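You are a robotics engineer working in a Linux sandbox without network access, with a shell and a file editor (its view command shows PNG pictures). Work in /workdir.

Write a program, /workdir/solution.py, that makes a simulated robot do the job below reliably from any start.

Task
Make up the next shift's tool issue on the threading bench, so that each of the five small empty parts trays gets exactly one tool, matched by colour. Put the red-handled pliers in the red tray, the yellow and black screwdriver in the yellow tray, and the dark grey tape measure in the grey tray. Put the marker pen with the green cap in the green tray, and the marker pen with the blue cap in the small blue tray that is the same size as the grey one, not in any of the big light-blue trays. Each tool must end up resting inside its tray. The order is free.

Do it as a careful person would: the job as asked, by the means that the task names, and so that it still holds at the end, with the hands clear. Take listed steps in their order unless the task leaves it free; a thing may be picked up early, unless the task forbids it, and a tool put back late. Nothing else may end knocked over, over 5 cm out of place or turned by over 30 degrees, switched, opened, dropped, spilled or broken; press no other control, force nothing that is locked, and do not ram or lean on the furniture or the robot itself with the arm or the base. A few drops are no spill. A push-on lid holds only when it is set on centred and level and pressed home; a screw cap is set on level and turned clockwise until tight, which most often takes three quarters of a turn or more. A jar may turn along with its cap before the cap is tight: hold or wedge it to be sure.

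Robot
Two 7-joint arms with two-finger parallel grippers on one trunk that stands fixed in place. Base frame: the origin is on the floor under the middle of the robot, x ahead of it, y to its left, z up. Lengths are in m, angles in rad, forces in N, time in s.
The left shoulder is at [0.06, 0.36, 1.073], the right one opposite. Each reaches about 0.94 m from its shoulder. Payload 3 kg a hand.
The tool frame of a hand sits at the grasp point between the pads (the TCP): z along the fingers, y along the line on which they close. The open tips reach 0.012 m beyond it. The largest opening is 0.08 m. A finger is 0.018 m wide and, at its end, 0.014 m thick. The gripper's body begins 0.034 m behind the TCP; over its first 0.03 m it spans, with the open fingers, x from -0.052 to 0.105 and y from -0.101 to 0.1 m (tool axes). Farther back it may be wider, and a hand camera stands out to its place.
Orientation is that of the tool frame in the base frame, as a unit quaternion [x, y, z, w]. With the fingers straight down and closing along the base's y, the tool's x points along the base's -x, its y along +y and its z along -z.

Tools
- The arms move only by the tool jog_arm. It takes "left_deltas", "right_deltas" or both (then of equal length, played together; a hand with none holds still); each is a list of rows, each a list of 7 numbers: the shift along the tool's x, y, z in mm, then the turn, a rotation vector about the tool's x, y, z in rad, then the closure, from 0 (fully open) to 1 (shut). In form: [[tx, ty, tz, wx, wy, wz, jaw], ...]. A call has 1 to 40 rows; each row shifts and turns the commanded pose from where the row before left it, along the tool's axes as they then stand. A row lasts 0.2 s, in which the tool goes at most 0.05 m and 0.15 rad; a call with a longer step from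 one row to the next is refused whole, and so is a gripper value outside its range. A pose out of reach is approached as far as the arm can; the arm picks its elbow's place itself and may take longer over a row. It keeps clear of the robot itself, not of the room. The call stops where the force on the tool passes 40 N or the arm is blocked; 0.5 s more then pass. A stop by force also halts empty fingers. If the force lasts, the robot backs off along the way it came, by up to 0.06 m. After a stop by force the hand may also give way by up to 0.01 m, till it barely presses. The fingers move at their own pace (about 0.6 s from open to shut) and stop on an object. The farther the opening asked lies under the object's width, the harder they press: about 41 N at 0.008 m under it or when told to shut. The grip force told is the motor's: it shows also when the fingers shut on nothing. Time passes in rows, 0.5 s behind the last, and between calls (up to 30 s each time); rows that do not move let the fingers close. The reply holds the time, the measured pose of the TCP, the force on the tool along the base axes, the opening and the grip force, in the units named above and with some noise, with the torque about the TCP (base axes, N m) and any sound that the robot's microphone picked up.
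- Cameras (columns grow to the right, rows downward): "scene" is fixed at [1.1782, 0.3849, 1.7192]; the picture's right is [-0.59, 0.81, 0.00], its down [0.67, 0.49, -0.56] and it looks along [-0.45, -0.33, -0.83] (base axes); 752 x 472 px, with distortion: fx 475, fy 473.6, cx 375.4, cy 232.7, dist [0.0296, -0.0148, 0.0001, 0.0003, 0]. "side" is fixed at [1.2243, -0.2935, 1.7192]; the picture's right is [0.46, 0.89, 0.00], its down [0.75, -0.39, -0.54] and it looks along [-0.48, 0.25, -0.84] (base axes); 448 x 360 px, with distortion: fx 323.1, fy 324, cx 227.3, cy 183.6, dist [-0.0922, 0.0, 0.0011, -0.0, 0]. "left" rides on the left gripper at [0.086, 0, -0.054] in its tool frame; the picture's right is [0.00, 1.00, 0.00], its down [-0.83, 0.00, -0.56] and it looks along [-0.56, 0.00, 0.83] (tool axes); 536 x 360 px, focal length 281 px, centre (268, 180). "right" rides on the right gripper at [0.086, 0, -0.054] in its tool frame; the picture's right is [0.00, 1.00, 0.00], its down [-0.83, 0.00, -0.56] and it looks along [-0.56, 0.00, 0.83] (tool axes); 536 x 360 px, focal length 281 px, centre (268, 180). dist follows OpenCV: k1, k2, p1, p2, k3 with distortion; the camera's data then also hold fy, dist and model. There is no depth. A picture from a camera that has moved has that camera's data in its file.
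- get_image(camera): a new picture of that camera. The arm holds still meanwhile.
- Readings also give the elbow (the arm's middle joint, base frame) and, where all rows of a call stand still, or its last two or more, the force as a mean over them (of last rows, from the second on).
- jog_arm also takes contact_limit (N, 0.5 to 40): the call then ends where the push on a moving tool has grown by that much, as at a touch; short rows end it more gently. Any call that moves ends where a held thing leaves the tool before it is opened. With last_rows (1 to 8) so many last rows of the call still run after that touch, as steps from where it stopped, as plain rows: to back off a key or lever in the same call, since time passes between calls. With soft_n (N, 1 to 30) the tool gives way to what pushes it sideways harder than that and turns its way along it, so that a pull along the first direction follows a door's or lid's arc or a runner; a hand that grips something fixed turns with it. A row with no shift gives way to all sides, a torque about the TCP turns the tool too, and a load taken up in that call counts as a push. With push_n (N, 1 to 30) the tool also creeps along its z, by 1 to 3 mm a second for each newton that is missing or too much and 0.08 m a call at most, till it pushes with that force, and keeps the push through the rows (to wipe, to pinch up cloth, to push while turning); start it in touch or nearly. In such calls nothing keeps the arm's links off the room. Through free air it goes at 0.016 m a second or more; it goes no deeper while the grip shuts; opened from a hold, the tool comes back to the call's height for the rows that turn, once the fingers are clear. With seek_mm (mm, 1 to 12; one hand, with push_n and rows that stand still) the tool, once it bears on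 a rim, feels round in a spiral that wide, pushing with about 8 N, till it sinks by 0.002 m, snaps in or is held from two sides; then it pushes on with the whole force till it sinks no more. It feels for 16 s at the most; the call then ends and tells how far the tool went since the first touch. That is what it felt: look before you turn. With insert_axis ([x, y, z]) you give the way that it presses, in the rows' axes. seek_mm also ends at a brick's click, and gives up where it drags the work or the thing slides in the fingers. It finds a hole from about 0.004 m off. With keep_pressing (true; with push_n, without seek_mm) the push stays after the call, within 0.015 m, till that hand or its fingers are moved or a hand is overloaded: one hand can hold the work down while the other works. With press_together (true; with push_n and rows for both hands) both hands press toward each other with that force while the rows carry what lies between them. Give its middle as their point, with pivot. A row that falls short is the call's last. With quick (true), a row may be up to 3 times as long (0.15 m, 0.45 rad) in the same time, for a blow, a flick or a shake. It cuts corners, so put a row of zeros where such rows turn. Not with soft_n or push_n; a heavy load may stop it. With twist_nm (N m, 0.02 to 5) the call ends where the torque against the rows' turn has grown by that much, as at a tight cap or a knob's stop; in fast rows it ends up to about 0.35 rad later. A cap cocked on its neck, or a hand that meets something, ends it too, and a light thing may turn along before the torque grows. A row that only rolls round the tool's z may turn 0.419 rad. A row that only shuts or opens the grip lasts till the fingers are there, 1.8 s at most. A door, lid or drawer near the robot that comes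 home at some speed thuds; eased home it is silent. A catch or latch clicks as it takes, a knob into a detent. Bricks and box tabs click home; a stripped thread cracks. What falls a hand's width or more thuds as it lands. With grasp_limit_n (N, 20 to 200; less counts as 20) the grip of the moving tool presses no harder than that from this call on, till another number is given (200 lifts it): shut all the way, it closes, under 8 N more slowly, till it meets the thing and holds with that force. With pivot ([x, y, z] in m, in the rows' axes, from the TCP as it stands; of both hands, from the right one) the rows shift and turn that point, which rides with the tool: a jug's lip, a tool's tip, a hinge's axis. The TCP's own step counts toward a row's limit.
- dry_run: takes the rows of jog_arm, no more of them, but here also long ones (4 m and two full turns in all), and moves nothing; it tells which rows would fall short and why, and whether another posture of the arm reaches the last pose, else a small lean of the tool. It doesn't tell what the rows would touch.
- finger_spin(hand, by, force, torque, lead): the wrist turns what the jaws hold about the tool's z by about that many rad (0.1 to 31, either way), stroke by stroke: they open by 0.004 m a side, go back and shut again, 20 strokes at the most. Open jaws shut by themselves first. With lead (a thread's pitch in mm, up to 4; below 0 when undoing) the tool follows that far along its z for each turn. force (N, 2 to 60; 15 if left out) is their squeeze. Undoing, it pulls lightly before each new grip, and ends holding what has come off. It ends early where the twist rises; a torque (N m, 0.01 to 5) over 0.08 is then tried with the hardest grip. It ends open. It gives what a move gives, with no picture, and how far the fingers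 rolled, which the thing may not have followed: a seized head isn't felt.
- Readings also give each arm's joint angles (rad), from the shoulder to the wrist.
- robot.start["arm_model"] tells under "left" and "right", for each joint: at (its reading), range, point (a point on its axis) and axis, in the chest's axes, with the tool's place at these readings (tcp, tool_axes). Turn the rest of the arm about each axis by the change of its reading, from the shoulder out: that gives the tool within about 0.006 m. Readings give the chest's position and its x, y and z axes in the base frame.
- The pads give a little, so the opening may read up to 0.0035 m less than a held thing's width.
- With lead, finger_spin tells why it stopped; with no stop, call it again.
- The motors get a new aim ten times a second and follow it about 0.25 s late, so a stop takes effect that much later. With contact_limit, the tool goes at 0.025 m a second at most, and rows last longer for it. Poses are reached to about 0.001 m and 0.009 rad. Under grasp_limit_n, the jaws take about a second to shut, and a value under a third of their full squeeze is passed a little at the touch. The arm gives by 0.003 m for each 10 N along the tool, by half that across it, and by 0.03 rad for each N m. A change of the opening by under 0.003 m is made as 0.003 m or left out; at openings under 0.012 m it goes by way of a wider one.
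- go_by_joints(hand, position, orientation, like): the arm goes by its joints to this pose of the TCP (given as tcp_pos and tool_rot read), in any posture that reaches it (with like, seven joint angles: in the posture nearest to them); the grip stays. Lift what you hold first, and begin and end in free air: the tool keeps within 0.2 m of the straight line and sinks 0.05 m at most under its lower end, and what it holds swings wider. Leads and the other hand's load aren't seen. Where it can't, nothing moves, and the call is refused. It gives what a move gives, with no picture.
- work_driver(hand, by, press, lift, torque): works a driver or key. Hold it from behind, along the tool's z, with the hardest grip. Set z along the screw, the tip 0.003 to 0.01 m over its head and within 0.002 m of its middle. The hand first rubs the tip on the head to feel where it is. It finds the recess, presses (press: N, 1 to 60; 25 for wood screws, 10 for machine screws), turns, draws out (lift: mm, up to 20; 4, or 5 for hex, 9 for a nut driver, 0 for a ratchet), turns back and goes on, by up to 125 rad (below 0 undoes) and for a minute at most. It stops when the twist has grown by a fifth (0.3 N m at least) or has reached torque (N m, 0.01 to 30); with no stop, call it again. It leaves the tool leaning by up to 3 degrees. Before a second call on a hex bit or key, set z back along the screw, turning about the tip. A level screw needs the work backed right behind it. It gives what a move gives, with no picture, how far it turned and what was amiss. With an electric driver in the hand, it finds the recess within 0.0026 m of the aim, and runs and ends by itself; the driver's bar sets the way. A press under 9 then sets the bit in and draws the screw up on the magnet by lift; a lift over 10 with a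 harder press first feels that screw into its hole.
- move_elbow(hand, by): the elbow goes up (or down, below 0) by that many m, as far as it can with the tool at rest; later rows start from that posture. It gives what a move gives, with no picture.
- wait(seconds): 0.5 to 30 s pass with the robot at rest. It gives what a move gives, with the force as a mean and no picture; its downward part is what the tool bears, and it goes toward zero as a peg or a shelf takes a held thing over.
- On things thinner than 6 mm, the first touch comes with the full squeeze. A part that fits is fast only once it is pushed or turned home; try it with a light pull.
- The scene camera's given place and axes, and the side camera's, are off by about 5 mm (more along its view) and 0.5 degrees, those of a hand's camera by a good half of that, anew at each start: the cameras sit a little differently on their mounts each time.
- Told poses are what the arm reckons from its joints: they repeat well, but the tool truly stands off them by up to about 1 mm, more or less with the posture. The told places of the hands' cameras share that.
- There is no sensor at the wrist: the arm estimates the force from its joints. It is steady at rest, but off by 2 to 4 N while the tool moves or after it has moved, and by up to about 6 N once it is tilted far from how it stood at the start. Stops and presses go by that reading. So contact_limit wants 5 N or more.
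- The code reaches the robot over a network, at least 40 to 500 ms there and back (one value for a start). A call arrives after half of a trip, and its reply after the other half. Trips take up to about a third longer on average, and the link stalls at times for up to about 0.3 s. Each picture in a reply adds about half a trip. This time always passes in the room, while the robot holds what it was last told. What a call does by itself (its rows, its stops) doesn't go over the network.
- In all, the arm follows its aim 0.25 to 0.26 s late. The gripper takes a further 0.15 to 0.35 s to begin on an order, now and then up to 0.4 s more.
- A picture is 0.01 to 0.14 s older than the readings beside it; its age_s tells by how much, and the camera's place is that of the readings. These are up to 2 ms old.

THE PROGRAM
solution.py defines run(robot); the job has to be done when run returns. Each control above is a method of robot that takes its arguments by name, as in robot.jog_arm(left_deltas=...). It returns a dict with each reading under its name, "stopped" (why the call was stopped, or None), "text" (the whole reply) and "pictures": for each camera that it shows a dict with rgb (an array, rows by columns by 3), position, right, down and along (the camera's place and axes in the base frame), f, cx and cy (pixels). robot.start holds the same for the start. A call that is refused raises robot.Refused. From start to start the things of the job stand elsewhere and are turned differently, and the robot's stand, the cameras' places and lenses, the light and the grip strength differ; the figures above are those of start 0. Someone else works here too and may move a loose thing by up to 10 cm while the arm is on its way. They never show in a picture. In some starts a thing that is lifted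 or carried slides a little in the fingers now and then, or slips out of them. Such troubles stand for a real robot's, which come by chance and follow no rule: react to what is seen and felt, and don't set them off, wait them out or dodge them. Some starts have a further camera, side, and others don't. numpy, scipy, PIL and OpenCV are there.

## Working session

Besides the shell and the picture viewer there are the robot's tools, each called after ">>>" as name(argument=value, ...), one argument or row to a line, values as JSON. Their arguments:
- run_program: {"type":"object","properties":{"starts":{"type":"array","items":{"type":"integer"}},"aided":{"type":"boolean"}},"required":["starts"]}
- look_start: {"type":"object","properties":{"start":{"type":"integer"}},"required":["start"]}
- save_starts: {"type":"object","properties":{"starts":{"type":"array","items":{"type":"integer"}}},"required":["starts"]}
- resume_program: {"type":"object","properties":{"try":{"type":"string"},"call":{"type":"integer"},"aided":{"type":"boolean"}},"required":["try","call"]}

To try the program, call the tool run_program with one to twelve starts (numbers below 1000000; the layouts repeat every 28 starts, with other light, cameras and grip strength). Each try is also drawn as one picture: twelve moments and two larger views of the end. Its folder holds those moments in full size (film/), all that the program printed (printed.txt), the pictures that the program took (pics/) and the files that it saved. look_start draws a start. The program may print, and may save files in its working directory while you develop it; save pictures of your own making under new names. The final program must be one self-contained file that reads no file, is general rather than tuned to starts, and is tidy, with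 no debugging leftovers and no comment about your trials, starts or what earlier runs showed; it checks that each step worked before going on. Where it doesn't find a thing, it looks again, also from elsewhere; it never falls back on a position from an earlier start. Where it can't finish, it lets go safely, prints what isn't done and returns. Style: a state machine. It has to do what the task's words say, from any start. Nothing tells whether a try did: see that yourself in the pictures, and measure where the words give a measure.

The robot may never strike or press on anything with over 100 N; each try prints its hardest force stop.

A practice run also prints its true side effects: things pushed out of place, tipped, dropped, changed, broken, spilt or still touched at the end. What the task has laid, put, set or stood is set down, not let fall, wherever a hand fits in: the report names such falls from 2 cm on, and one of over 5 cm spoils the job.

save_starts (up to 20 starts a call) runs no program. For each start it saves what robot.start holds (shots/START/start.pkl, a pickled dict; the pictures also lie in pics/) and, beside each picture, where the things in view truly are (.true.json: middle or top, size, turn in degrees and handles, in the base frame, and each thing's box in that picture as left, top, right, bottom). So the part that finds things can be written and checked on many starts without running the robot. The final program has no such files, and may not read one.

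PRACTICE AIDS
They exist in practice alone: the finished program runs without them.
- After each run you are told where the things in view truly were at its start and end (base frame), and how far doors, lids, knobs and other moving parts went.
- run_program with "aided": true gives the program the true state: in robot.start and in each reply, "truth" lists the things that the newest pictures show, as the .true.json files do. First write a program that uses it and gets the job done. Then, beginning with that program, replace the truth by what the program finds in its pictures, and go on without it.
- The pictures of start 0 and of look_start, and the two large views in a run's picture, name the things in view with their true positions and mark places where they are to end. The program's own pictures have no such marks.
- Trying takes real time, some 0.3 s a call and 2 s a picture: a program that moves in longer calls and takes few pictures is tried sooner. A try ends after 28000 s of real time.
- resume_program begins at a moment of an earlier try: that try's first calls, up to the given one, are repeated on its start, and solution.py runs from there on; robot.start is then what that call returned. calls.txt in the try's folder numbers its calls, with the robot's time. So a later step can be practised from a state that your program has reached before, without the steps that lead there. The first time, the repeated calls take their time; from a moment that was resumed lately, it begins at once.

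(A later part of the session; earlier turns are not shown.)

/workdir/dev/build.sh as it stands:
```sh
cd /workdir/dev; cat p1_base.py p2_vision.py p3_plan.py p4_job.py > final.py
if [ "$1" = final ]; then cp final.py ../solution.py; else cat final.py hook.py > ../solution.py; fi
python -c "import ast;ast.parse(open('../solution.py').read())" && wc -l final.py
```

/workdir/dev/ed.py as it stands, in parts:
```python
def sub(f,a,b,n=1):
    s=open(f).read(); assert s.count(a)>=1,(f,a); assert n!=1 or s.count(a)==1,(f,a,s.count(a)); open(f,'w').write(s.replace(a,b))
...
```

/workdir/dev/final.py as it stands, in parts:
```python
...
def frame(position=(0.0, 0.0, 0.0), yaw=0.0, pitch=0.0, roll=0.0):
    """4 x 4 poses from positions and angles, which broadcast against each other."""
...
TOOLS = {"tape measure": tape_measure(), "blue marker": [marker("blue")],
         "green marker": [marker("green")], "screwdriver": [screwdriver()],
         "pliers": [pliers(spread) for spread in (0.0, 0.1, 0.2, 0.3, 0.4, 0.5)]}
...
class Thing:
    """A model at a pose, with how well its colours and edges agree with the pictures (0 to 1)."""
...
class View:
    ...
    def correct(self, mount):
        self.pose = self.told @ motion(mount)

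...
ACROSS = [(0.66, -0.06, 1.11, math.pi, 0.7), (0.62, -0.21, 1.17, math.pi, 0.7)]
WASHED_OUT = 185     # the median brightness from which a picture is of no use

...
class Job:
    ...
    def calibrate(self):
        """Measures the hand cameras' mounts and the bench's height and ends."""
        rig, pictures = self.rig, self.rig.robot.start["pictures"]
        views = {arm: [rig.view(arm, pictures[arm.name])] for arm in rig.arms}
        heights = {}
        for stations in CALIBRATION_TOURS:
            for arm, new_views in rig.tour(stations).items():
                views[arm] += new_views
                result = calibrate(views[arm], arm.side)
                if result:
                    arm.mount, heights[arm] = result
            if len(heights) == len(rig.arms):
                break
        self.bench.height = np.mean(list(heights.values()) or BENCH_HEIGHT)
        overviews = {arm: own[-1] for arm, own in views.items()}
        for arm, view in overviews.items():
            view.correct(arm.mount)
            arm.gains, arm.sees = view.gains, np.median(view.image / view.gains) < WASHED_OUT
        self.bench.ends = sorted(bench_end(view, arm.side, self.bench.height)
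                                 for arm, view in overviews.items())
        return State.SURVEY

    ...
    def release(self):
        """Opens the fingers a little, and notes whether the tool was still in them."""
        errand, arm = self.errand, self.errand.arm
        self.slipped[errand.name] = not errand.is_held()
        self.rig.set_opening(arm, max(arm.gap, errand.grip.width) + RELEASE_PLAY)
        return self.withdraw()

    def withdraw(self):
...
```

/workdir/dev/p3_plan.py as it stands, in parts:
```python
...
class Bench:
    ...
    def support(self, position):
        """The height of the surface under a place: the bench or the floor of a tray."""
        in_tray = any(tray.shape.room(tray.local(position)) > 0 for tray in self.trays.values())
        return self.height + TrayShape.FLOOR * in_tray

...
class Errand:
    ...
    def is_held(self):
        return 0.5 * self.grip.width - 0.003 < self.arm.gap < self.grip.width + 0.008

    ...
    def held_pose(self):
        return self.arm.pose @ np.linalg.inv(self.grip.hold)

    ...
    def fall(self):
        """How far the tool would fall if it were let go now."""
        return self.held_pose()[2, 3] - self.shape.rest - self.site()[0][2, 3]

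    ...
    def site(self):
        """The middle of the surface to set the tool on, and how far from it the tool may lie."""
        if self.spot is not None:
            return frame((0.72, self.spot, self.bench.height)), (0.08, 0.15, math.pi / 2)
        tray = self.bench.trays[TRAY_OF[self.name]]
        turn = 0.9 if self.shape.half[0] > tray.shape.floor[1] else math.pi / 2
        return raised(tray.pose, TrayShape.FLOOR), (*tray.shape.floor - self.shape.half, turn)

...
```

```bash
cd /workdir; cat dev/p3_plan.py
```

```text
# ---------------------------------------------------------------- what is known of the bench

class Bench:
    """The bench's height and ends, and the trays and tools last seen on it, by name."""
    TRAVEL = 0.09      # the lowest point of a travelling hand keeps this far over the bench
    FENCE = 0.12       # height of what stands beyond the bench's ends

    def __init__(self):
        self.height, self.ends = BENCH_HEIGHT, (-0.55, 0.55)
        self.trays, self.tools = {}, {}
        self.misses = []         # poses of the hand at which a grasp failed

    def things(self, but=None):
        return [thing for name, thing in {**self.trays, **self.tools}.items() if name != but]

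    def support(self, position):
        """The height of the surface under a place: the bench or the floor of a tray."""
        in_tray = any(tray.shape.room(tray.local(position)) > 0 for tray in self.trays.values())
        return self.height + TrayShape.FLOOR * in_tray

    def clearance(self, points, but=None):
        """Distance of points from all that stands on the bench and beyond its ends."""
        short_of_end = np.minimum(points[..., 1] - self.ends[0], self.ends[1] - points[..., 1])
        distance = corner_distance(short_of_end + 0.04, points[..., 2] - self.height - self.FENCE)
        for thing in self.things(but):
            local = thing.local(points)
            near = ((np.abs(local[..., 0]) < thing.shape.half[0] + 0.03)
                    & (np.abs(local[..., 1]) < thing.shape.half[1] + 0.03))
            distance[near] = np.minimum(distance[near], thing.shape.distance(local[near]))
        return distance

    def travelling(self, pose, points):
        """The pose, raised or lowered until the points that ride with it are at travel height."""
        return raised(pose, self.height + self.TRAVEL - placed(pose, points)[:, 2].min())

    def short_of_edges(self, points):
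        """How far points keep inside the bench's edges."""
        x, y = points[..., 0], points[..., 1]
        return np.min([x - BENCH_X[0], BENCH_X[1] - x, y - self.ends[0], self.ends[1] - y], axis=0)

    def is_done(self, name):
        """Whether a tool was seen on the floor of its own tray."""
        if name not in self.tools or TRAY_OF[name] not in self.trays:
            return False
        tool, tray = self.tools[name], self.trays[TRAY_OF[name]]
        outline = tray.local(tool.outline())
        return (tray.shape.room(outline).min() > -0.008
                and outline[:, 2].max() < TrayShape.FLOOR + tool.shape.rest + 0.015)

    def find_tray(self, name, views):
        """The best match of a tray in the views, tried also where it was last seen."""
        poses = likely_poses(TRAYS[name], views, self.height, self.ends, 3)
        poses += [self.trays[name].pose] if name in self.trays else []
        tray = best_of([fit(TRAYS[name], pose, views) for pose in poses])
        tray = tray and refit(tray, views)
        return tray if tray and tray.credible else None

    def review_trays(self, view, position):
        """Corrects the trays that stand close to a place by what a view shows of them."""
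        for name, tray in self.trays.items():
            if tray.shape.beside(tray.local(position)) < 0.06:
                found = fit(tray.shape, tray.pose, [view], NEARLY_KNOWN)
                self.trays[name] = found if found.credible else tray

    def with_walls(self, views):
        """Copies of the views that know what the trays' walls hide."""
        views = [copy.copy(view) for view in views]
        for view, tray in itertools.product(views, self.trays.values()):
            view.add_walls(tray)
        return views

    def has_room(self, tool):
        """Whether a tool can lie there: on the bench, not through a wall or a tool found before."""
        spine = placed(tool.pose, np.outer(np.linspace(-1, 1, 40), (tool.shape.half[0], 0, 0)))
        return (spine[:, 2].min() > self.height - 0.002
                and self.short_of_edges(placed(tool.pose, tool.shape.balance))[0] > -0.01
                and not any(tray.shape.is_pierced_by(tray.local(spine))
                            for tray in self.trays.values())
                and all((other.shape.beside(other.local(tool.outline())) < 0.004).mean() < 0.6
                        for other in self.tools.values()))

    def best_fits(self, fits, views, freedom):
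        """The best few of these fits that are possible, each refined."""
        fits = sorted(filter(self.has_room, fits), key=lambda tool: -tool.merit)[:2]
        fits = [refit(tool, views, freedom) for tool in fits if tool.merit > 1.0]
        return [tool for tool in fits if tool.credible and self.has_room(tool)]

    def candidates(self, name, views):
        """Where a tool may be: flat on the bench or in a tray, or else propped on something."""
        level = []
        for shape in TOOLS[name]:
            fits = [fit(shape, raised(pose, self.support(pose[:3, 3]) - self.height), views)
                    for pose in likely_poses(shape, views, self.height, self.ends, 5)]
            level += self.best_fits(fits, views, ON_BENCH)
            if any(tool.edges > 0.96 and tool.merit > 1.5 for tool in level):
                return level
        fits = [fit(shape, pose @ frame(pitch=pitch), views, PROPPED, (12, 8, 5, 3))
                for shape in (TOOLS[name][0], *TOOLS[name][0].leaning)
                for height, slope in ((0.02, 0.3), (0.045, 0.5))
                for pose in likely_poses(shape, views, self.height + height, self.ends, 3)
                for pitch in (-slope, 0.0, slope)]
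        least = max([tool.merit + 0.05 for tool in level], default=0)
        return level + [tool for tool in self.best_fits(fits, views, PROPPED) if tool.merit > least]

    def read(self, views):
        """Finds the trays and tools anew, also where they were; tells whether all were found.

        A tray that is not found stays on the map, so that the hands keep clear of it.
        """
        trays = {name: tray for name in TRAYS if (tray := self.find_tray(name, views))}
        self.trays.update(trays)
        last_seen, self.tools, views = self.tools, {}, self.with_walls(views)
        found = [(name, tool) for name in TOOLS for tool in self.candidates(name, views)]
        found += [(name, tool) for name, last in last_seen.items()
                  for tool in self.best_fits([fit(last.shape, last.pose, views)], views, ON_BENCH)]
        for name, tool in sorted(found, key=lambda entry: -entry[1].merit):
            if name not in self.tools and self.has_room(tool):
                self.tools[name] = tool
        return len(trays) == len(TRAYS) and len(self.tools) == len(TOOLS)


# ---------------------------------------------------------------- an arm

class Arm:
    """An arm's newest readings, its camera's calibration, and what it can reach."""
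    SHOULDER = np.array([0.06, 0.36, 0.0])     # of the left arm, from the chest
    HAND, WRIST_OFFSET, SPAN = 0.207, 0.088, 0.715
    TWIST_MIDDLE, TWIST_RANGE = -0.785, 2.6

    def __init__(self, name, side, readings):
        self.name, self.side = name, side
        self.shoulder = np.array(readings["chest position"]) + self.SHOULDER * (1, side, 1)
        self.mount, self.gains, self.sees = np.zeros(6), None, True
        self.opening = MAX_OPENING
        self.update(readings)

    def update(self, readings):
        self.pose = frame(readings[self.name + "_tcp_pos"])
        self.pose[:3, :3] = Rotation.from_quat(readings[self.name + "_tool_rot"]).as_matrix()
        self.gap = readings[self.name + "_finger_gap"]
        self.joints = readings[self.name + "_joint angles"]

    def may_reach(self, thing):
        return np.linalg.norm(thing.pose[:2, 3] - self.shoulder[:2]) < 0.96

    def hub(self, poses):
        """From the shoulder to where the last two joints meet the tool's axis."""
        return poses[..., :3, 3] - self.HAND * poses[..., :3, 2] - self.shoulder

    def yaw(self, poses):
        """The hand's turn about its axis as the wrist makes it, and the middle of its range."""
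        hub, upright = self.hub(poses), poses @ DOWN
        middle = np.arctan2(hub[..., 1], hub[..., 0]) + self.side * self.TWIST_MIDDLE
        yaw = np.arctan2(upright[..., 1, 0] - upright[..., 0, 1],
                         upright[..., 0, 0] + upright[..., 1, 1])
        return middle + wrapped(yaw - middle), middle

    def swing(self, starts, ends):
        return np.abs(self.yaw(ends)[0] - self.yaw(starts)[0])

    def spare(self, poses):
        """How much reach (m) and wrist twist (rad) are left at these poses."""
        hub = self.hub(poses)
        depth = (hub * poses[..., :3, 2]).sum(-1)
        span = np.hypot(depth, np.sqrt((hub ** 2).sum(-1) - depth ** 2) - self.WRIST_OFFSET)
        return self.SPAN - span, self.TWIST_RANGE - np.abs(np.subtract(*self.yaw(poses)))

    def stance(self, pose):
        """Position, lean (a rotation vector) and yaw: the terms in which paths run straight."""
        yaw = self.yaw(pose)[0]
        lean = Rotation.from_matrix((pose @ DOWN @ frame(yaw=-yaw))[:3, :3]).as_rotvec()
        return np.r_[pose[:3, 3], lean, yaw]

    def station(self, x, y, z, yaw, lean):
        """A pose to look from, given for the right arm with y outward; lean points it ahead."""
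        return frame((x, self.side * y, z), pitch=-lean) @ frame(yaw=-self.side * yaw) @ DOWN

    def way(self, start, end, pace, turn):
        """The poses after start on the way to end, at most pace (m) and turn (rad) apart."""
        first, last = self.stance(start), self.stance(end)
        angle = np.linalg.norm((last - first)[3:])
        count = math.ceil(max(apart(start, end) / pace, angle / turn, 1))
        return [motion(stance) @ frame(yaw=stance[6]) @ DOWN
                for stance in np.linspace(first, last, count + 1)[1:]]

    def rows(self, targets, pace, turn):
        """Rows of jog_arm that lead through these poses."""
        poses = [self.pose]
        for target in targets:
            poses += self.way(poses[-1], target, pace, turn)
        return [self.row(step_between(*pair)) for pair in zip(poses, poses[1:])]

    def row(self, step=np.zeros(6)):
        return np.r_[1000 * step[:3], step[3:], 1 - self.opening / MAX_OPENING].tolist()


# ---------------------------------------------------------------- planning

IMPOSSIBLE = 100.0      # a plan that costs this much breaks a limit
RELEASE_PLAY = 0.007    # how much wider than the tool the fingers open to let go
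TRUSTED = 1.5           # the merit from which a fit in the fingers is believed
LOOK_BACK = frame((0.0, 0.0, -0.12))    # from a grasp to the pose from which it is checked


def strain(spare, scale, weight):
    """The cost of having only so much to spare before a limit."""
    return np.where(spare > 0, weight * np.exp(-np.abs(spare) / scale),
                    IMPOSSIBLE + weight - 20 * spare / scale)


def cheapest(cost, bounds):
    """Minimises a cost within bounds by evolution; cost takes one array for each variable."""
    random = np.random.default_rng(0)
    low, high = np.transpose(bounds)
    crowd = random.uniform(low, high, (400, len(low)))
    costs = cost(*crowd.T)
    for spread in np.geomspace(0.3, 0.02, 22):
        best = np.argsort(costs)[:20]
        first, second, third = crowd[random.choice(best, (3, 120))]
        noise = random.normal(0, spread, first.shape) * (random.random(first.shape) < 0.25)
        children = np.clip(first + 0.6 * (second - third) + noise * (high - low), low, high)
        crowd, costs = np.vstack([crowd[best], children]), np.r_[costs[best], cost(*children.T)]
    return crowd[costs.argmin()], costs.min()


@dataclass
class Grip:
    """hold is the hand's pose in the tool's axes once it is held, grasp the same on the bench."""
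    hold: np.ndarray
    grasp: np.ndarray
    width: float
    opening: float


class Errand:
    """One tool's way to its tray, or to a free spot on the bench, in the hand of one arm."""

    def __init__(self, bench, name, arm, spot=None):
        self.bench, self.name, self.arm, self.spot = bench, name, arm, spot
        self.tool = bench.tools[name]
        self.shape = self.tool.shape.squeezed
        self.grip = self.set_down = None
        self.cost = math.inf
        self.bias = np.eye(4)     # from the held tool to where its fit to a picture lies

    def is_held(self):
        return 0.5 * self.grip.width - 0.003 < self.arm.gap < self.grip.width + 0.008

    def load(self):
        """Points of the hand and of the tool in it, in the hand's axes."""
        return np.vstack([hand_points(self.grip.width),
                          placed(np.linalg.inv(self.grip.hold), self.shape.points)])

    def held_pose(self):
        return self.arm.pose @ np.linalg.inv(self.grip.hold)

    def hide_tool(self, view):
        for _, points in self.shape.parts:
            view.hide(placed(self.held_pose(), points))

    def fit_in_hand(self, view, slides):
        """The best fit of the tool in the fingers, where it may have slid or drooped."""
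        pivot, pose = self.grip.hold[:3, 3], self.held_pose() @ self.bias
        moves = [(slide, 0.0) for slide in slides] + [(0.0, 0.15), (0.0, -0.15)]
        fits = [fit(self.shape, pose @ frame(pivot + (slide, 0, 0), pitch=droop) @ frame(-pivot),
                    [view], IN_HAND, (16, 8, 4, 3), pivot) for slide, droop in moves]
        return max(fits, key=lambda tool: tool.merit - 3 * apart(tool.pose, pose))

    def note_hold(self, view):
        """Learns how the tool looks when just gripped; a large offset means that it was moved."""
        tool = self.fit_in_hand(view, (0.0, 0.01, -0.01, 0.025, -0.025, 0.04, -0.04))
        if tool.credible and apart(tool.pose, self.held_pose()) < 0.014:
            self.bias = np.linalg.inv(self.held_pose()) @ tool.pose
        elif tool.merit > TRUSTED:
            self.grip.hold = np.linalg.inv(tool.pose) @ self.arm.pose

    def measure_hold(self, view):
        """Corrects the hold by how far the tool has moved in the fingers."""
        tool = self.fit_in_hand(view, (0.0, 0.01, -0.01))
        if tool.merit > TRUSTED:
            self.grip.hold = self.bias @ np.linalg.inv(tool.pose) @ self.arm.pose

    def way_up(self):
        """Poses up to travel height; near the bench's edge they first lead inward, low down."""
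        bench, load = self.bench, self.load()
        angle, height, length = np.meshgrid(np.arange(12) * math.pi / 6, (0.012, 0.027, 0.042),
                                            np.linspace(0, 0.11, 12), indexing="ij")
        shifts = np.stack([length * np.cos(angle), length * np.sin(angle), height], -1)
        poses = frame(shifts) @ self.arm.pose
        free = ((bench.clearance(placed(poses, load), self.name).min(-1) > 0.008)
                & (self.arm.spare(poses)[0] > 0.005))
        inside = np.minimum(bench.short_of_edges(self.held_pose()[:3, 3] + shifts), 0.1)
        gain = np.where(free.cumprod(-1) | (length == 0), inside - 0.1 * length - height, -np.inf)
        best = np.unravel_index(gain.argmax(), gain.shape)
        return [poses[best[:2]][0], poses[best], bench.travelling(poses[best], load)]

    def way_over(self):
        """Poses to above the set-down; hand and tool keep at travel height in each of them."""
        arm = self.arm
        return [self.bench.travelling(pose, self.load())
                for pose in (arm.pose, *arm.way(arm.pose, self.set_down, 0.1, 0.29))]

    def fall(self):
        """How far the tool would fall if it were let go now."""
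        return self.held_pose()[2, 3] - self.shape.rest - self.site()[0][2, 3]

    def pose_cost(self, poses, support, *openings):
        """What it costs to have the hand at these poses: its reach, lean and clearance."""
        reach, twist = self.arm.spare(poses)
        lean = np.arccos(np.clip(-poses[..., 2, 2], -1, 1))
        points = placed(poses, hand_points(*openings))
        return (strain(reach, 0.008, 5) + strain(twist, 0.15, 4) + 3 * lean ** 2
                + strain(0.65 - lean, 0.05, 2)
                + strain(points[..., 2].min(-1) - support - 0.002, 0.001, 1)
                + strain(self.bench.clearance(points, self.name).min(-1) - 0.001, 0.003, 10))

    def grip_from(self, flip, choice, pitch, roll, bite, play):
        """Grips with the costs that are their own."""
        shape, choice = self.shape, np.asarray(choice, int)
        place, width, cost = shape.grips[choice].T
        loose_width = self.tool.shape.grips[choice, 1]
        dip = 0.009 * np.sin(pitch)     # a leaning finger bears with its lower corner
        tip = np.stack([place - dip * math.cos(flip), 0 * place, np.abs(dip) - bite], -1)
        hold = frame(tip, flip, pitch) @ frame((0, 0, TIP)) @ DOWN
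        play = np.minimum(play, (MAX_OPENING - loose_width) / 2)
        opening = loose_width + 2 * play
        cost = cost + 4 * ramp(bite, *shape.bite) ** 2 + strain(play - 0.003, 0.003, 4)
        return Grip(hold, frame(roll=roll) @ hold, width, opening), cost + 8 * roll ** 2

    def grip_bounds(self):
        shape = self.shape
        roll = 0.4 * shape.rolls
        return [(0, len(shape.grips) - 0.01), (-0.6, 0.6), (-roll, roll), sorted(shape.bite),
                (0.0035, max(0.014, shape.top * 0.6))]

    def grasp_cost(self, grip):
        poses = self.tool.pose @ grip.grasp
        misses = sum(apart(poses, miss) < 0.007 for miss in self.bench.misses)
        support = self.bench.support(self.tool.pose[:3, 3])
        return (self.pose_cost(poses, support, grip.opening, grip.width)
                + strain(self.arm.spare(poses @ LOOK_BACK)[0], 0.004, 1) + 10 * misses)

    def site(self):
        """The middle of the surface to set the tool on, and how far from it the tool may lie."""
        if self.spot is not None:
            return frame((0.72, self.spot, self.bench.height)), (0.08, 0.15, math.pi / 2)
        tray = self.bench.trays[TRAY_OF[self.name]]
        turn = 0.9 if self.shape.half[0] > tray.shape.floor[1] else math.pi / 2
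        return raised(tray.pose, TrayShape.FLOOR), (*tray.shape.floor - self.shape.half, turn)

    def room(self, points):
        """How far points keep from where the tool must not lie."""
        if self.spot is None:
            tray = self.bench.trays[TRAY_OF[self.name]]
            return tray.shape.room(tray.local(points)) + 0.002
        gaps = [thing.shape.beside(thing.local(points)) for thing in self.bench.things(self.name)]
        return 0.3 * (np.min([*gaps, self.bench.short_of_edges(points)], axis=0) - 0.01)

    def set_down_from(self, grip, turn, x, y, yaw, pitch, roll, drop):
        """The hand's poses at which to let go, with their costs."""
        shape, site = self.shape, self.site()[0]
        aslant = np.abs([pitch, roll * (not shape.rolls)])
        fall = drop + shape.half @ np.sin(aslant)
        tool = site @ frame(np.stack([x, y, shape.rest + fall], -1), turn + yaw, pitch, roll)
        cost = ((fall / 0.008) ** 2 + strain(0.04 - fall, 0.003, 5)
                + shape.poise * (aslant ** 2).sum(0)
                + strain(self.room(placed(tool, shape.outline)).min(-1), 0.004, 5))
        hand = tool @ grip.hold
        return hand, cost + self.pose_cost(hand, site[2, 3], grip.width + RELEASE_PLAY)

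    def set_down_bounds(self):
        reaches = [max(reach, 0.004) for reach in self.site()[1]]
        return [(-reach, reach) for reach in (*reaches, 0.5, 0.6)] + [(0.0, 0.035)]

    def plan(self):
        """Chooses the grip and the set-down together."""
        for (flip, flip_cost), turn in itertools.product(self.shape.turns, (0.0, math.pi)):
            def cost(*values):
                grip, grip_cost = self.grip_from(flip, *values[:5])
                hand, set_down_cost = self.set_down_from(grip, turn, *values[5:])
                swing = self.arm.swing(self.tool.pose @ grip.grasp, hand)
                return flip_cost + grip_cost + self.grasp_cost(grip) + set_down_cost + 0.3 * swing

            values, total = cheapest(cost, self.grip_bounds() + self.set_down_bounds())
            if total < self.cost:
                self.grip, self.cost = self.grip_from(flip, *values[:5])[0], total
                self.set_down = self.set_down_from(self.grip, turn, *values[5:])[0]
        return self

    def plan_set_down(self):
        """Chooses the set-down for the tool as it is held; tells whether there is one."""
        choices = []
        for turn in (0.0, math.pi):
            values, total = cheapest(
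                lambda *values: self.set_down_from(self.grip, turn, *values)[1],
                self.set_down_bounds())
            pose = self.set_down_from(self.grip, turn, *values)[0]
            choices.append((total + self.arm.swing(self.set_down, pose), pose))
        total, pose = min(choices, key=lambda choice: choice[0])
        if total < IMPOSSIBLE:
            self.set_down = pose
        return total < IMPOSSIBLE


class Drag(Errand):
    """A stroke of the shut fingertips on top of a tool that is too hemmed in to be gripped."""
    TIPS = np.array([0.007, 0.012])     # the part of their ends that may bear on it
    RISK = 10.0                         # what a stroke costs beyond a grip

    def __init__(self, bench, name, arm, spot=None):
        super().__init__(bench, name, arm, spot)
        self.stroke = None

    def crowding(self, shift):
        """The cost of how close the tool would lie to other things after a shift."""
        outline = self.tool.outline() + shift[..., None, :]
        gaps = np.minimum(self.bench.clearance(outline, self.name), 0.03)
        return (100 * np.exp(-gaps / 0.01).mean(-1)
                + strain(self.bench.short_of_edges(outline).min(-1), 0.01, 10))

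    def stroke_from(self, yaw, pitch, roll, x, y, shift_x, shift_y):
        """The hand's pose on the tool and its stroke, which is longer where the tool rolls."""
        tool, bearing = self.tool, np.stack([x, y], -1)
        hand = (frame(placed(tool.pose, tool.shape.crown)[0], 0.0, pitch, roll) @ frame(yaw=yaw)
                @ DOWN @ frame(np.stack([-x, -y, 0 * x - TIP], -1)))
        shift, across = np.stack([shift_x, shift_y, 0 * x], -1), tool.pose[:3, 1] * (1, 1, 0)
        rolled = np.multiply.outer(shift @ across, across) * tool.shape.rolls
        bearing = bearing - (rolled[..., None, :] @ hand[..., :3, :2])[..., 0, :]
        grip = Grip(None, np.linalg.inv(tool.pose) @ hand, 0.0, 0.0)
        cost = (self.grasp_cost(grip) + 10 * (pitch ** 2 + roll ** 2)
                + self.pose_cost(frame(shift + rolled) @ hand, self.bench.height, 0.0)
                + strain((self.TIPS - np.abs(bearing)).min(-1), 0.002, 2)
                + 60 * np.linalg.norm(shift, axis=-1) + self.crowding(shift))
        return grip, shift + rolled, cost

    def plan(self):
        """Chooses the stroke; one that gains no room counts as impossible."""
        reaches = (2 * math.pi, 0.5, 0.5, *self.TIPS, 0.035, 0.035)
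        values, total = cheapest(lambda *values: self.stroke_from(*values)[2],
                                 [(-reach, reach) for reach in reaches])
        self.grip, self.stroke, _ = self.stroke_from(*values)
        before, after = self.crowding(np.zeros(3)), self.crowding(np.r_[values[5:], 0.0])
        self.cost = self.RISK + total - after if after < before - 2 else math.inf
        return self
```

View /workdir/v/a.png

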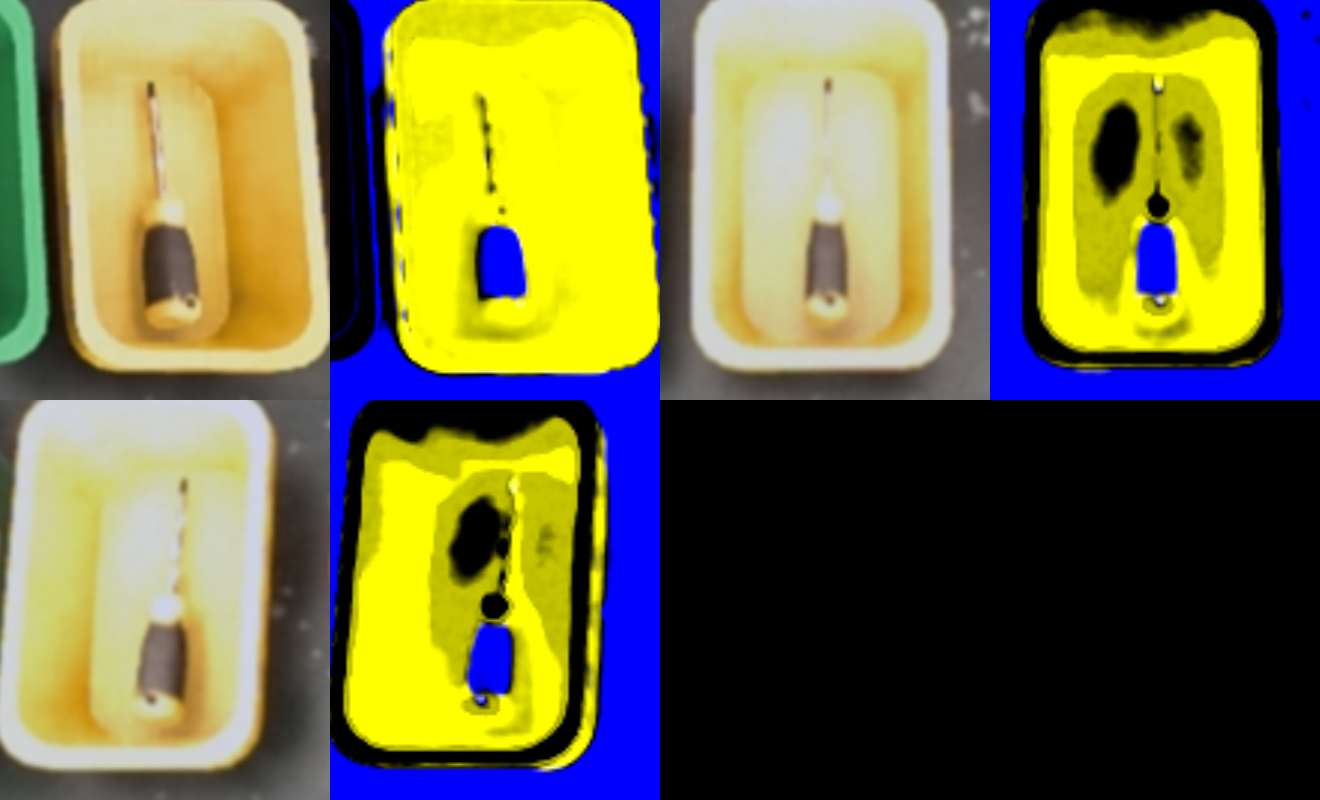

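```bash
cd /workdir; cat dev/hook.py; cat dev/ed.py; cat dev/d21.py; ls runs | tail -15; cat dev/rp.py
```

```text
# ===== development hook (not part of the final program) =====
import pickle as _pk, traceback as _tb, time as _time
class _Spy:
    def __init__(s, r): s.r=r; s.Refused=r.Refused; s.start=r.start; s.log=[]; s.states=[]; s.truth={}; s.last=r.start; s.note('start',{},r.start)
    def note(s,n,k,r):
        q=dict(r); q['pictures']={c:{a:b for a,b in p.items() if a!='rgb'} for c,p in r.get('pictures',{}).items()}; s.log.append((n,k,q))
        if 'clock' in r: s.last=r
        if r.get('stopped') and 'as much as was asked' not in r['stopped']: _say('STOP',len(s.log)-1,r['stopped'][:110])
    def __getattr__(s,n):
        def f(**k):
            try: r=getattr(s.r,n)(**k)
            except s.Refused as e: _say('REFUSED',n,e); s.log.append((n,k,None)); raise
            s.note(n,k,r); return r
        return f
_L=[]
def heading(p): return np.arctan2(p[...,1,0],p[...,0,0])
def _say(*a): _L.append(' '.join(map(str,a)))
def _p(t): return f"{t.pose[0,3]:.3f},{t.pose[1,3]:.3f},{math.degrees(heading(t.pose)):.0f} {t.colour:.2f}/{t.edges:.2f}"
def _ix(n,t): return [*TOOLS[n],*TOOLS[n][0].leaning].index(t.shape)
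def _lean(p): return math.degrees(math.acos(min(1,-p[2,2])))
def _step(job,spy,state):
    e=job.errand; old=(copy.copy(e.grip.hold),e.tool,dict(job.bench.trays)) if e and e.grip else None
    new=getattr(job,state.name.lower())(); e=job.errand; b=job.bench; s=''
    if state is State.CALIBRATE: s=f"z{b.height:.4f} ends {b.ends[0]:.3f} {b.ends[1]:.3f}"
    if state is State.SURVEY: s=' | '.join(f"{n[:2]}{'*' if n in TOOLS and b.is_done(n) else ''}{_ix(n,t) or '' if n in TOOLS else ''} {_p(t)}" for n,t in {**b.trays,**b.tools}.items())+' q '+' '.join(f'{a.joints[2]:.2f}' for a in job.rig.arms)
    if state is State.CHOOSE and new is State.APPROACH:
        s=f"{e.name} {e.arm.name} cost {e.cost:.1f} spot {e.spot} at {e.grip.grasp[0,3]:.3f} lean {_lean(e.tool.pose@e.grip.grasp):.0f}/"+(f"{_lean(e.set_down):.0f} open {e.grip.opening:.3f}" if type(e) is Errand else f" DRAG {np.round(e.stroke*1000)}")
    if state is State.APPROACH: s=f"{_p(e.tool)} d {np.round(step_between(old[1].pose,e.tool.pose)[[0,1,5]]*(1000,1000,57),1)}"
    if state is State.GRASP: s=f"gap {e.arm.gap:.4f} F {spy.last[e.arm.name+'_grasp_force']} off {np.round(1000*((e.arm.pose-e.tool.pose@e.grip.grasp)[:3,3]),1)} bias {np.round(step_between(np.eye(4),e.bias)[[0,2,4]]*(1000,1000,57),1)} moved {1000*apart(old[0],e.grip.hold):.0f}"
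    if state is State.CARRY: s=f"gap {e.arm.gap:.4f}"
    if state is State.ALIGN:
        t=b.trays[TRAY_OF[e.name]]; P=e.set_down@np.linalg.inv(e.grip.hold)
        s=f"hold {np.round(step_between(np.linalg.inv(old[0]),np.linalg.inv(e.grip.hold))*(1000,1000,1000,57,57,57),1)} tray {_p(t)} d {np.round(1000*(t.pose-old[2][TRAY_OF[e.name]].pose)[:2,3],1)} fall {1000*(P[2,3]-b.height-.004-e.tool.shape.rest):.0f}"
    if state is State.LOWER: s=f"off {np.round(1000*((e.arm.pose-e.set_down)[:3,3]),1)} {'touch' if spy.last['stopped'] else ''}"
    spy.states.append((len(spy.log)-1,state.name,new.name,e and e.grip and dict(name=e.name,arm=e.arm.name,hold=copy.copy(e.grip.hold),old=old and old[0],tool=e.tool.pose,set_down=e.set_down,width=e.grip.width),{n:(t.pose,t.colour,t.edges) for n,t in b.trays.items()},{n:(t.pose,t.colour,t.edges,_ix(n,t)) for n,t in b.tools.items()}))
    _say(f"[{len(spy.log)-1} {spy.last['clock']:.0f}s] {state.name}>{new.name} {s}")
    return new
DROP=0; SPAN=(.7,1.05)
def _dropper(job,spy):
    """test of the recovery: each tool is let go once, somewhere on its first carry"""
    rnd=np.random.default_rng(int(1e4*spy.start['left_tcp_pos'][0]+1e6*spy.start['right_tcp_pos'][2])); done=set(); carry=job.carry
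    def dropping():
        e=job.errand; a=e.arm
        if e.name in done or rnd.random()>DROP: done.add(e.name); return carry()
        done.add(e.name); rows=a.rows(e.way_over(),.02,.1); k=max(1,int(len(rows)*rnd.uniform(*SPAN)))
        job.rig.jog({a:rows[:k]}); job.rig.set_opening(a,e.grip.width+.02); job.rig.set_opening(a,0.0); _say('DROPPED',e.name,k,len(rows)); return State.RELEASE
    job.carry=dropping
def run(robot):
    spy=_Spy(robot); job=Job(spy); DROP and _dropper(job,spy); state=State.CALIBRATE; seq=[]; t0=_time.time()
    try:
        while state is not State.DONE:
            seq.append(state.name[:2].lower() if state.name not in('SURVEY','CHOOSE') else {'SURVEY':'|','CHOOSE':''}[state.name]); state=_step(job,spy,state)
            if state is State.APPROACH and seq[-1]=='': seq.append(job.errand.name[:2].upper()+'~'*(job.errand.spot is not None))
    except Exception:
        _say(_tb.format_exc()); print(_tb.format_exc()[-600:])
    print(' '.join(filter(None,seq)).replace('ap gr li ca al lo re','ok'),f"{spy.last['clock']:.0f}s real {_time.time()-t0:.0f}s")
    open('trace.txt','w').write('\n'.join(_L)+'\n'); _pk.dump(spy.log,open('log.pkl','wb')); _pk.dump(spy.states,open('states.pkl','wb'))
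def sub(f,a,b,n=1):
    s=open(f).read(); assert s.count(a)>=1,(f,a); assert n!=1 or s.count(a)==1,(f,a,s.count(a)); open(f,'w').write(s.replace(a,b))
def between(f,a,b,new):
    s=open(f).read(); i=s.index(a); j=s.index(b,i) if b else len(s); open(f,'w').write(s[:i]+new+s[j:])
exec(open('/workdir/dev/rp.py').read())
d,call,n=sys.argv[1].split(':'); call=int(call); R=Rec(d); b=Bench(); b.height=R.height; b.ends=R.ends
idx=[j for j in R.pics if j<=call][-int(n):][:4]; vs=[R.view(j) for j in idx]
b.trays={n:x for n in TRAYS if (x:=b.find_tray(n,vs))}; vs=b.with_walls(vs); sh=TOOLS['screwdriver'][0]
for p in likely_poses(sh,vs,b.height,b.ends,10):
    t=fit(sh,raised(p,b.support(p[:3,3])-b.height),vs); print(p[:2,3],round(math.degrees(heading(p))),show(t),b.has_room(t))
T=R.truth(call,'screw')[0]; t=fit(sh,frame(T['centre'],math.radians(T['yaw'])),vs); print(T['centre'],T['yaw'],show(t)); ims=[]
for v in vs:
    u=v.project(t.pose[:3,3][None])[0]
    if 0<u[0]<536:
        print(show(fit(sh,t.pose,[v])))
        for im in (draw(v,[],3.0),cv2.resize((np.dstack([v.materials['dark'],v.materials['yellow'],v.materials['yellow']])*255).astype(np.uint8),None,fx=3,fy=3)): ims.append(cv2.getRectSubPix(im,(330,400),tuple(map(float,3*u))))
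grid(ims,4)
025_start416
025_start417
025_start418
026_start416
026_start419
026_start420
026_start421
026_start422
026_start423
026_start424
026_start425
026_start426
026_start427
026_start429
026_start445
import pickle,glob,sys,time,os
exec(open('/workdir/dev/final.py').read())
np.set_printoptions(precision=4,suppress=True,linewidth=160)
def heading(p): return np.arctan2(p[...,1,0],p[...,0,0])
def load(d):
    d=glob.glob(f'/workdir/runs/{d}')[0]; log=pickle.load(open(d+'/log.pkl','rb')); files=sorted(glob.glob(d+'/pics/*.png'))
    rest=[f for f in files if not os.path.basename(f).startswith('000')]
    for i,(n,k,r) in enumerate(log):
        for c,p in (r or {}).get('pictures',{}).items():
            f=f'{d}/pics/000_{c}.png' if i==0 else rest.pop(0); assert f.endswith(c+'.png'); p['file']=f; p['rgb']=cv2.imread(f)[...,::-1].copy()
    return log
def readings(log,i): return next(r for n,k,r in log[i::-1] if r and 'left_tcp_pos' in r)
class Rec:
    """views of a logged run, with the mounts calibrated as the program does"""
    def __init__(s,d):
        s.log=load(d); s.arms={h:Arm(h,x,s.log[0][2]) for h,x in(('left',1),('right',-1))}; hs=[]; s.height=.75
        s.pics=[i for i,(n,k,r) in enumerate(s.log) if r and r.get('pictures')]
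        for h,a in s.arms.items():
            vs=[s.view(i,h) for i in s.pics if h in s.log[i][2]['pictures'] and i<=12]
            a.mount,z=calibrate(vs,a.side); a.gains=vs[-1].gains; hs.append(z)
        s.height=np.mean(hs); s.ends=sorted(bench_end(s.view(max(i for i in s.pics if h in s.log[i][2]['pictures'] and i<=12),h),a.side,s.height) for h,a in s.arms.items())
    def view(s,i,h=None):
        P=s.log[i][2]['pictures']; h=h or list(P)[0]
        if h not in s.arms: return View(P[h],s.height)
        a=s.arms[h]; a.update(readings(s.log,i)); v=View(P[h],s.height,a.gains); v.correct(a.mount); v.hide_fingers(a.pose,a.gap); v.arm=a; return v
    def survey(s,i,n=4):
        b=Bench(); b.height=s.height; b.ends=s.ends; vs=[s.view(j) for j in [j for j in s.pics if j<=i][-n:]]; b.read(vs); return b,vs
    def truth(s,i,key):
        for n,k,r in s.log[i::-1]:
            t=[t for t in (r or {}).get('truth',[]) if key in t['name']]
            if t: return t
def draw(v,things,sc=1.0,gain=1.0):
    im=np.clip(v.image*gain*(0.6+0.4*v.clear[...,None]),0,255).astype(np.uint8)[...,::-1]
    im=cv2.resize(im,None,fx=sc,fy=sc,interpolation=cv2.INTER_CUBIC)
    for th in things:
        if th is None: continue
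        for m,_,px in v.silhouettes(th.shape,th.pose):
            cv2.polylines(im,[np.round(((px+.5)*sc-.5)*16).astype(np.int32)],True,(255,0,255),1,cv2.LINE_AA,4)
    return im
def grid(ims,cols,out='/workdir/v/a.png'):
    ims=[cv2.resize(i,ims[0].shape[1::-1]) for i in ims]
    while len(ims)%cols: ims.append(ims[0]*0)
    cv2.imwrite(out,np.vstack([np.hstack(ims[j:j+cols]) for j in range(0,len(ims),cols)]))
def show(t): return f"{t.pose[0,3]:.3f},{t.pose[1,3]:.3f},{math.degrees(heading(t.pose)):.0f} {t.colour:.2f}/{t.edges:.2f}" if t else 'None'
```

```bash
cd /workdir/dev; cp p*_*.py old/ ; cat > e8.py <<'EOF'
from ed import *
sub('p3_plan.py','''    def fall(self):
        """How far the tool would fall if it were let go now."""
        return self.held_pose()[2, 3] - self.shape.rest - self.site()[0][2, 3]
''','''    def fall(self):
        """How far the tool would fall if it were let go now."""
        return self.held_pose()[2, 3] - self.shape.rest - self.site()[0][2, 3]

    def landing(self):
        """How the tool would lie if it were let go now: a guess for the next survey to test."""
        shapes, pose = TOOLS[self.name], self.held_pose()
        shape = self.shape if self.shape in shapes else shapes[0]
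        height = self.bench.support(pose[:3, 3]) + shape.rest
        return Thing(shape, frame((*pose[:2, 3], height), math.atan2(pose[1, 0], pose[0, 0])))
''')
sub('p4_job.py','''        self.slipped[errand.name] = not errand.is_held()
''','''        self.slipped[errand.name] = not errand.is_held()
        if errand.is_held():
            self.bench.tools[errand.name] = errand.landing()
''')
EOF
python e8.py; sh build.sh; awk 'length>100' final.py; python -m pyflakes final.py 2>&1 | head
```

```text
1534 final.py
python3.13: No module named pyflakes
```

>>> run_program(
  starts=[445,133,377,450,463,477],
  aided=true,
)

```text
start 445: the program ran to its end; ended at 367 s after 158 calls; force stops 0; side effects: none; picture: runs/027_start445/film.png
truly, at the start (base frame, m): pliers middle [0.785, -0.474, 0.758], turned 85.0 degrees; parts tray middle [0.916, -0.365, 0.77], turned -96.0 degrees; cross screwdriver middle [0.654, -0.265, 0.761], turned 54.0 degrees; parts tray middle [0.88, -0.16, 0.77], turned 0.0 degrees; marker pen middle [0.699, -0.088, 0.759], turned -79.0 degrees; parts tray middle [0.88, 0.0, 0.775], turned 0.0 degrees; tape measure middle [0.626, -0.001, 0.783], turned -99.0 degrees; parts tray middle [0.88, 0.16, 0.775], turned 0.0 degrees; marker pen middle [0.663, 0.406, 0.759], turned 42.0 degrees; parts tray middle [0.867, 0.353, 0.775], turned -160.0 degrees; taped lead bundle middle [0.28, -0.892, 0.841], turned -90.0 degrees
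truly, at the end (base frame, m): pliers middle [0.921, -0.369, 0.762], turned -73.0 degrees; parts tray middle [0.916, -0.365, 0.77], turned -96.0 degrees; cross screwdriver middle [0.88, -0.168, 0.765], turned -4.0 degrees; parts tray middle [0.88, -0.16, 0.77], turned 0.0 degrees; marker pen middle [0.873, 0.007, 0.764], turned -8.0 degrees; parts tray middle [0.881, -0.001, 0.775], turned 1.0 degrees; tape measure middle [0.841, 0.17, 0.787], turned 2.0 degrees; parts tray middle [0.88, 0.16, 0.775], turned 0.0 degrees; marker pen middle [0.858, 0.354, 0.763], turned -9.0 degrees; parts tray middle [0.867, 0.353, 0.775], turned -160.0 degrees
Each tool rests in its tray.
ca | TA ok | BL ok | GR ap gr | SC ap gr li re | SC ok | GR ok | PL ok | fi 367s real 895s

start 133: the program ran to its end; ended at 393 s after 176 calls; force stops 0; side effects: none; picture: runs/027_start133/film.png
truly, at the start (base frame, m): pliers middle [0.717, -0.551, 0.758], turned 83.0 degrees; parts tray middle [0.825, -0.342, 0.77], turned -19.0 degrees; cross screwdriver middle [0.64, -0.278, 0.761], turned 74.0 degrees; parts tray middle [0.88, -0.16, 0.77], turned 0.0 degrees; marker pen middle [0.751, -0.115, 0.759], turned 83.0 degrees; parts tray middle [0.835, 0.068, 0.775], turned 175.0 degrees; tape measure middle [0.634, 0.188, 0.783], turned 74.0 degrees; parts tray middle [0.87, 0.233, 0.775], turned 2.0 degrees; marker pen middle [0.697, 0.505, 0.759], turned 87.0 degrees; parts tray middle [0.912, 0.413, 0.775], turned 164.0 degrees
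truly, at the end (base frame, m): pliers middle [0.832, -0.335, 0.762], turned 161.0 degrees; parts tray middle [0.827, -0.343, 0.77], turned -19.0 degrees; cross screwdriver middle [0.883, -0.153, 0.765], turned 6.0 degrees; parts tray middle [0.88, -0.16, 0.77], turned 0.0 degrees; marker pen middle [0.821, 0.069, 0.763], turned -159.0 degrees; parts tray middle [0.835, 0.068, 0.775], turned 175.0 degrees; tape measure middle [0.841, 0.234, 0.787], turned 22.0 degrees; parts tray middle [0.87, 0.233, 0.775], turned 2.0 degrees; marker pen middle [0.899, 0.415, 0.763], turned -172.0 degrees; parts tray middle [0.912, 0.413, 0.775], turned 164.0 degrees; insulating sleeve middle [0.813, -0.75, 0.823], turned -151.0 degrees; insulating sleeve middle [0.868, -0.746, 0.823], turned 115.0 degrees; insulating sleeve middle [0.817, -0.809, 0.823], turned 32.0 degrees
Each tool rests in its tray.
ca | TA ok | BL ap gr li re | SC ap gr li ca al fi lo re | PL ap gr li ca al fi lo re | BL ok | GR ap gr li ca al fi lo re | fi 393s real 891s

start 377: the program ran to its end; ended at 330 s after 142 calls; force stops 0; side effects: none; picture: runs/027_start377/film.png
truly, at the start (base frame, m): pliers middle [0.692, -0.291, 0.758], turned -90.0 degrees; parts tray middle [0.836, -0.375, 0.77], turned -84.0 degrees; cross screwdriver middle [0.681, -0.059, 0.761], turned 118.0 degrees; parts tray middle [0.91, -0.148, 0.77], turned 49.0 degrees; marker pen middle [0.674, 0.107, 0.759], turned 43.0 degrees; parts tray middle [0.88, 0.05, 0.775], turned 0.0 degrees; tape measure middle [0.669, 0.238, 0.783], turned -25.0 degrees; parts tray middle [0.88, 0.21, 0.775], turned 0.0 degrees; marker pen middle [0.803, 0.588, 0.759], turned -179.0 degrees; parts tray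 middle [0.769, 0.383, 0.775], turned 176.0 degrees
truly, at the end (base frame, m): pliers middle [0.83, -0.376, 0.762], turned -101.0 degrees; parts tray middle [0.836, -0.375, 0.77], turned -84.0 degrees; cross screwdriver middle [0.916, -0.162, 0.765], turned 29.0 degrees; parts tray middle [0.91, -0.148, 0.77], turned 49.0 degrees; marker pen middle [0.87, 0.05, 0.763], turned -24.0 degrees; parts tray middle [0.88, 0.05, 0.775], turned 0.0 degrees; tape measure middle [0.83, 0.216, 0.787], turned 0.0 degrees; parts tray middle [0.88, 0.21, 0.775], turned 0.0 degrees; marker pen middle [0.766, 0.389, 0.763], turned 148.0 degrees; parts tray middle [0.769, 0.383, 0.775], turned 176.0 degrees; insulating sleeve middle [0.813, -0.7, 0.823], turned -151.0 degrees; insulating sleeve middle [0.868, -0.696, 0.823], turned 115.0 degrees
Each tool rests in its tray.
ca | TA ap gr li ca al lo ca al lo re | BL ok | GR ok | SC ok | PL ap gr | PL ok | fi 330s real 803s

start 450: the program ran to its end; ended at 298 s after 139 calls; force stops 0; side effects: none; picture: runs/027_start450/film.png
truly, at the start (base frame, m): pliers middle [0.652, -0.374, 0.758], turned 118.0 degrees; parts tray middle [0.862, -0.286, 0.77], turned 12.0 degrees; cross screwdriver middle [0.69, -0.201, 0.761], turned 74.0 degrees; parts tray middle [0.88, -0.11, 0.77], turned 0.0 degrees; marker pen middle [0.693, 0.073, 0.759], turned -61.0 degrees; parts tray middle [0.88, 0.05, 0.775], turned 0.0 degrees; tape measure middle [0.647, 0.254, 0.783], turned 45.0 degrees; parts tray middle [0.88, 0.21, 0.775], turned 0.0 degrees; marker pen middle [0.641, 0.589, 0.759], turned 72.0 degrees; parts tray middle [0.889, 0.412, 0.775], turned 54.0 degrees
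truly, at the end (base frame, m): pliers middle [0.864, -0.279, 0.762], turned -169.0 degrees; parts tray middle [0.864, -0.286, 0.77], turned 12.0 degrees; cross screwdriver middle [0.872, -0.096, 0.765], turned 21.0 degrees; parts tray middle [0.88, -0.11, 0.77], turned 0.0 degrees; marker pen middle [0.866, 0.044, 0.763], turned -24.0 degrees; parts tray middle [0.88, 0.05, 0.775], turned 0.0 degrees; tape measure middle [0.848, 0.216, 0.787], turned 15.0 degrees; parts tray middle [0.88, 0.21, 0.775], turned 0.0 degrees; marker pen middle [0.877, 0.398, 0.762], turned 17.0 degrees; parts tray middle [0.889, 0.412, 0.775], turned 54.0 degrees; insulating sleeve middle [0.813, -0.7, 0.823], turned -151.0 degrees; insulating sleeve middle [0.868, -0.696, 0.823], turned 115.0 degrees
Each tool rests in its tray.
ca | TA ok | BL ap gr | GR ok | SC ok | PL ok | BL ok | fi 298s real 733s

start 463: the program ran to its end; ended at 270 s after 123 calls; force stops 0; side effects: pliers was let fall 2 cm into its place; picture: runs/027_start463/film.png
truly, at the start (base frame, m): pliers middle [0.693, -0.421, 0.758], turned -62.0 degrees; parts tray middle [0.951, -0.388, 0.77], turned 105.0 degrees; cross screwdriver middle [0.687, -0.189, 0.761], turned -157.0 degrees; parts tray middle [0.88, -0.16, 0.77], turned 0.0 degrees; marker pen middle [0.703, -0.055, 0.759], turned 7.0 degrees; parts tray middle [0.88, 0.0, 0.775], turned 0.0 degrees; tape measure middle [0.664, 0.146, 0.783], turned -157.0 degrees; parts tray middle [0.88, 0.16, 0.775], turned 0.0 degrees; marker pen middle [0.722, 0.306, 0.759], turned -80.0 degrees; parts tray middle [0.894, 0.411, 0.775], turned 173.0 degrees
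truly, at the end (base frame, m): pliers middle [0.957, -0.389, 0.762], turned -57.0 degrees; parts tray middle [0.951, -0.386, 0.77], turned 105.0 degrees; cross screwdriver middle [0.881, -0.175, 0.765], turned -15.0 degrees; parts tray middle [0.88, -0.16, 0.77], turned 0.0 degrees; marker pen middle [0.872, -0.011, 0.763], turned 9.0 degrees; parts tray middle [0.88, 0.0, 0.775], turned 0.0 degrees; tape measure middle [0.844, 0.166, 0.787], turned 179.0 degrees; parts tray middle [0.88, 0.16, 0.775], turned 0.0 degrees; marker pen middle [0.874, 0.412, 0.763], turned -148.0 degrees; parts tray middle [0.894, 0.411, 0.775], turned 173.0 degrees
Each tool rests in its tray.
ca | TA ok | BL ok | GR ok | SC ok | PL ok | fi 270s real 608s

start 477: the program ran to its end; ended at 274 s after 125 calls; force stops 0; side effects: none; picture: runs/027_start477/film.png
truly, at the start (base frame, m): pliers middle [0.673, -0.437, 0.758], turned -142.0 degrees; parts tray middle [0.854, -0.38, 0.77], turned -74.0 degrees; cross screwdriver middle [0.72, -0.124, 0.761], turned 92.0 degrees; parts tray middle [0.88, -0.16, 0.77], turned 0.0 degrees; marker pen middle [0.672, 0.031, 0.759], turned -173.0 degrees; parts tray middle [0.88, 0.0, 0.775], turned 0.0 degrees; tape measure middle [0.659, 0.163, 0.783], turned -58.0 degrees; parts tray middle [0.88, 0.16, 0.775], turned 0.0 degrees; marker pen middle [0.838, 0.496, 0.759], turned 12.0 degrees; parts tray middle [0.892, 0.351, 0.775], turned -19.0 degrees
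truly, at the end (base frame, m): pliers middle [0.851, -0.378, 0.762], turned -74.0 degrees; parts tray middle [0.853, -0.379, 0.77], turned -74.0 degrees; cross screwdriver middle [0.876, -0.173, 0.765], turned -14.0 degrees; parts tray middle [0.88, -0.16, 0.77], turned 0.0 degrees; marker pen middle [0.875, 0.011, 0.763], turned 172.0 degrees; parts tray middle [0.88, 0.0, 0.775], turned 0.0 degrees; tape measure middle [0.842, 0.168, 0.787], turned 1.0 degrees; parts tray middle [0.88, 0.16, 0.775], turned 0.0 degrees; marker pen middle [0.891, 0.349, 0.763], turned -4.0 degrees; parts tray middle [0.892, 0.351, 0.775], turned -19.0 degrees
Each tool rests in its tray.
ca | TA ok | BL ok | GR ok | SC ok | PL ok | fi 274s real 627s
```

```bash
cd /workdir/dev; cat > e9.py <<'EOF'
from ed import *
sub('p4_job.py','''        for arm, view in overviews.items():
            view.correct(arm.mount)
            arm.gains, arm.sees = view.gains, np.median(view.image / view.gains) < WASHED_OUT
''','''        levels = {arm: np.median(view.image / view.gains) for arm, view in overviews.items()}
        for arm, view in overviews.items():
            view.correct(arm.mount)
            arm.gains, arm.sees = view.gains, levels[arm] <= max(WASHED_OUT, min(levels.values()))
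''')
sub('p4_job.py','''# the median brightness from which a picture is of no use''','''# the median brightness above which a camera gives way to the other''')
EOF
python e9.py; sh build.sh final; awk 'length>100' final.py; cmp final.py ../solution.py && echo same; grep -n "open(\|pickle\|truth\|print(" ../solution.py; md5sum ../solution.py
```

```text
1535 final.py
same
1237:                print(f"The {arm.name} arm keeps its posture.")
1526:                print(f"Not done: {name} not seen resting in the {tray}.")
1528:                print(f"Not set down: {name} slipped out of the fingers into the {tray}.")
1530:            print("Each tool rests in its tray.")
4ca29850b974e40f588bd40d9aa7b0d2  ../solution.py
```

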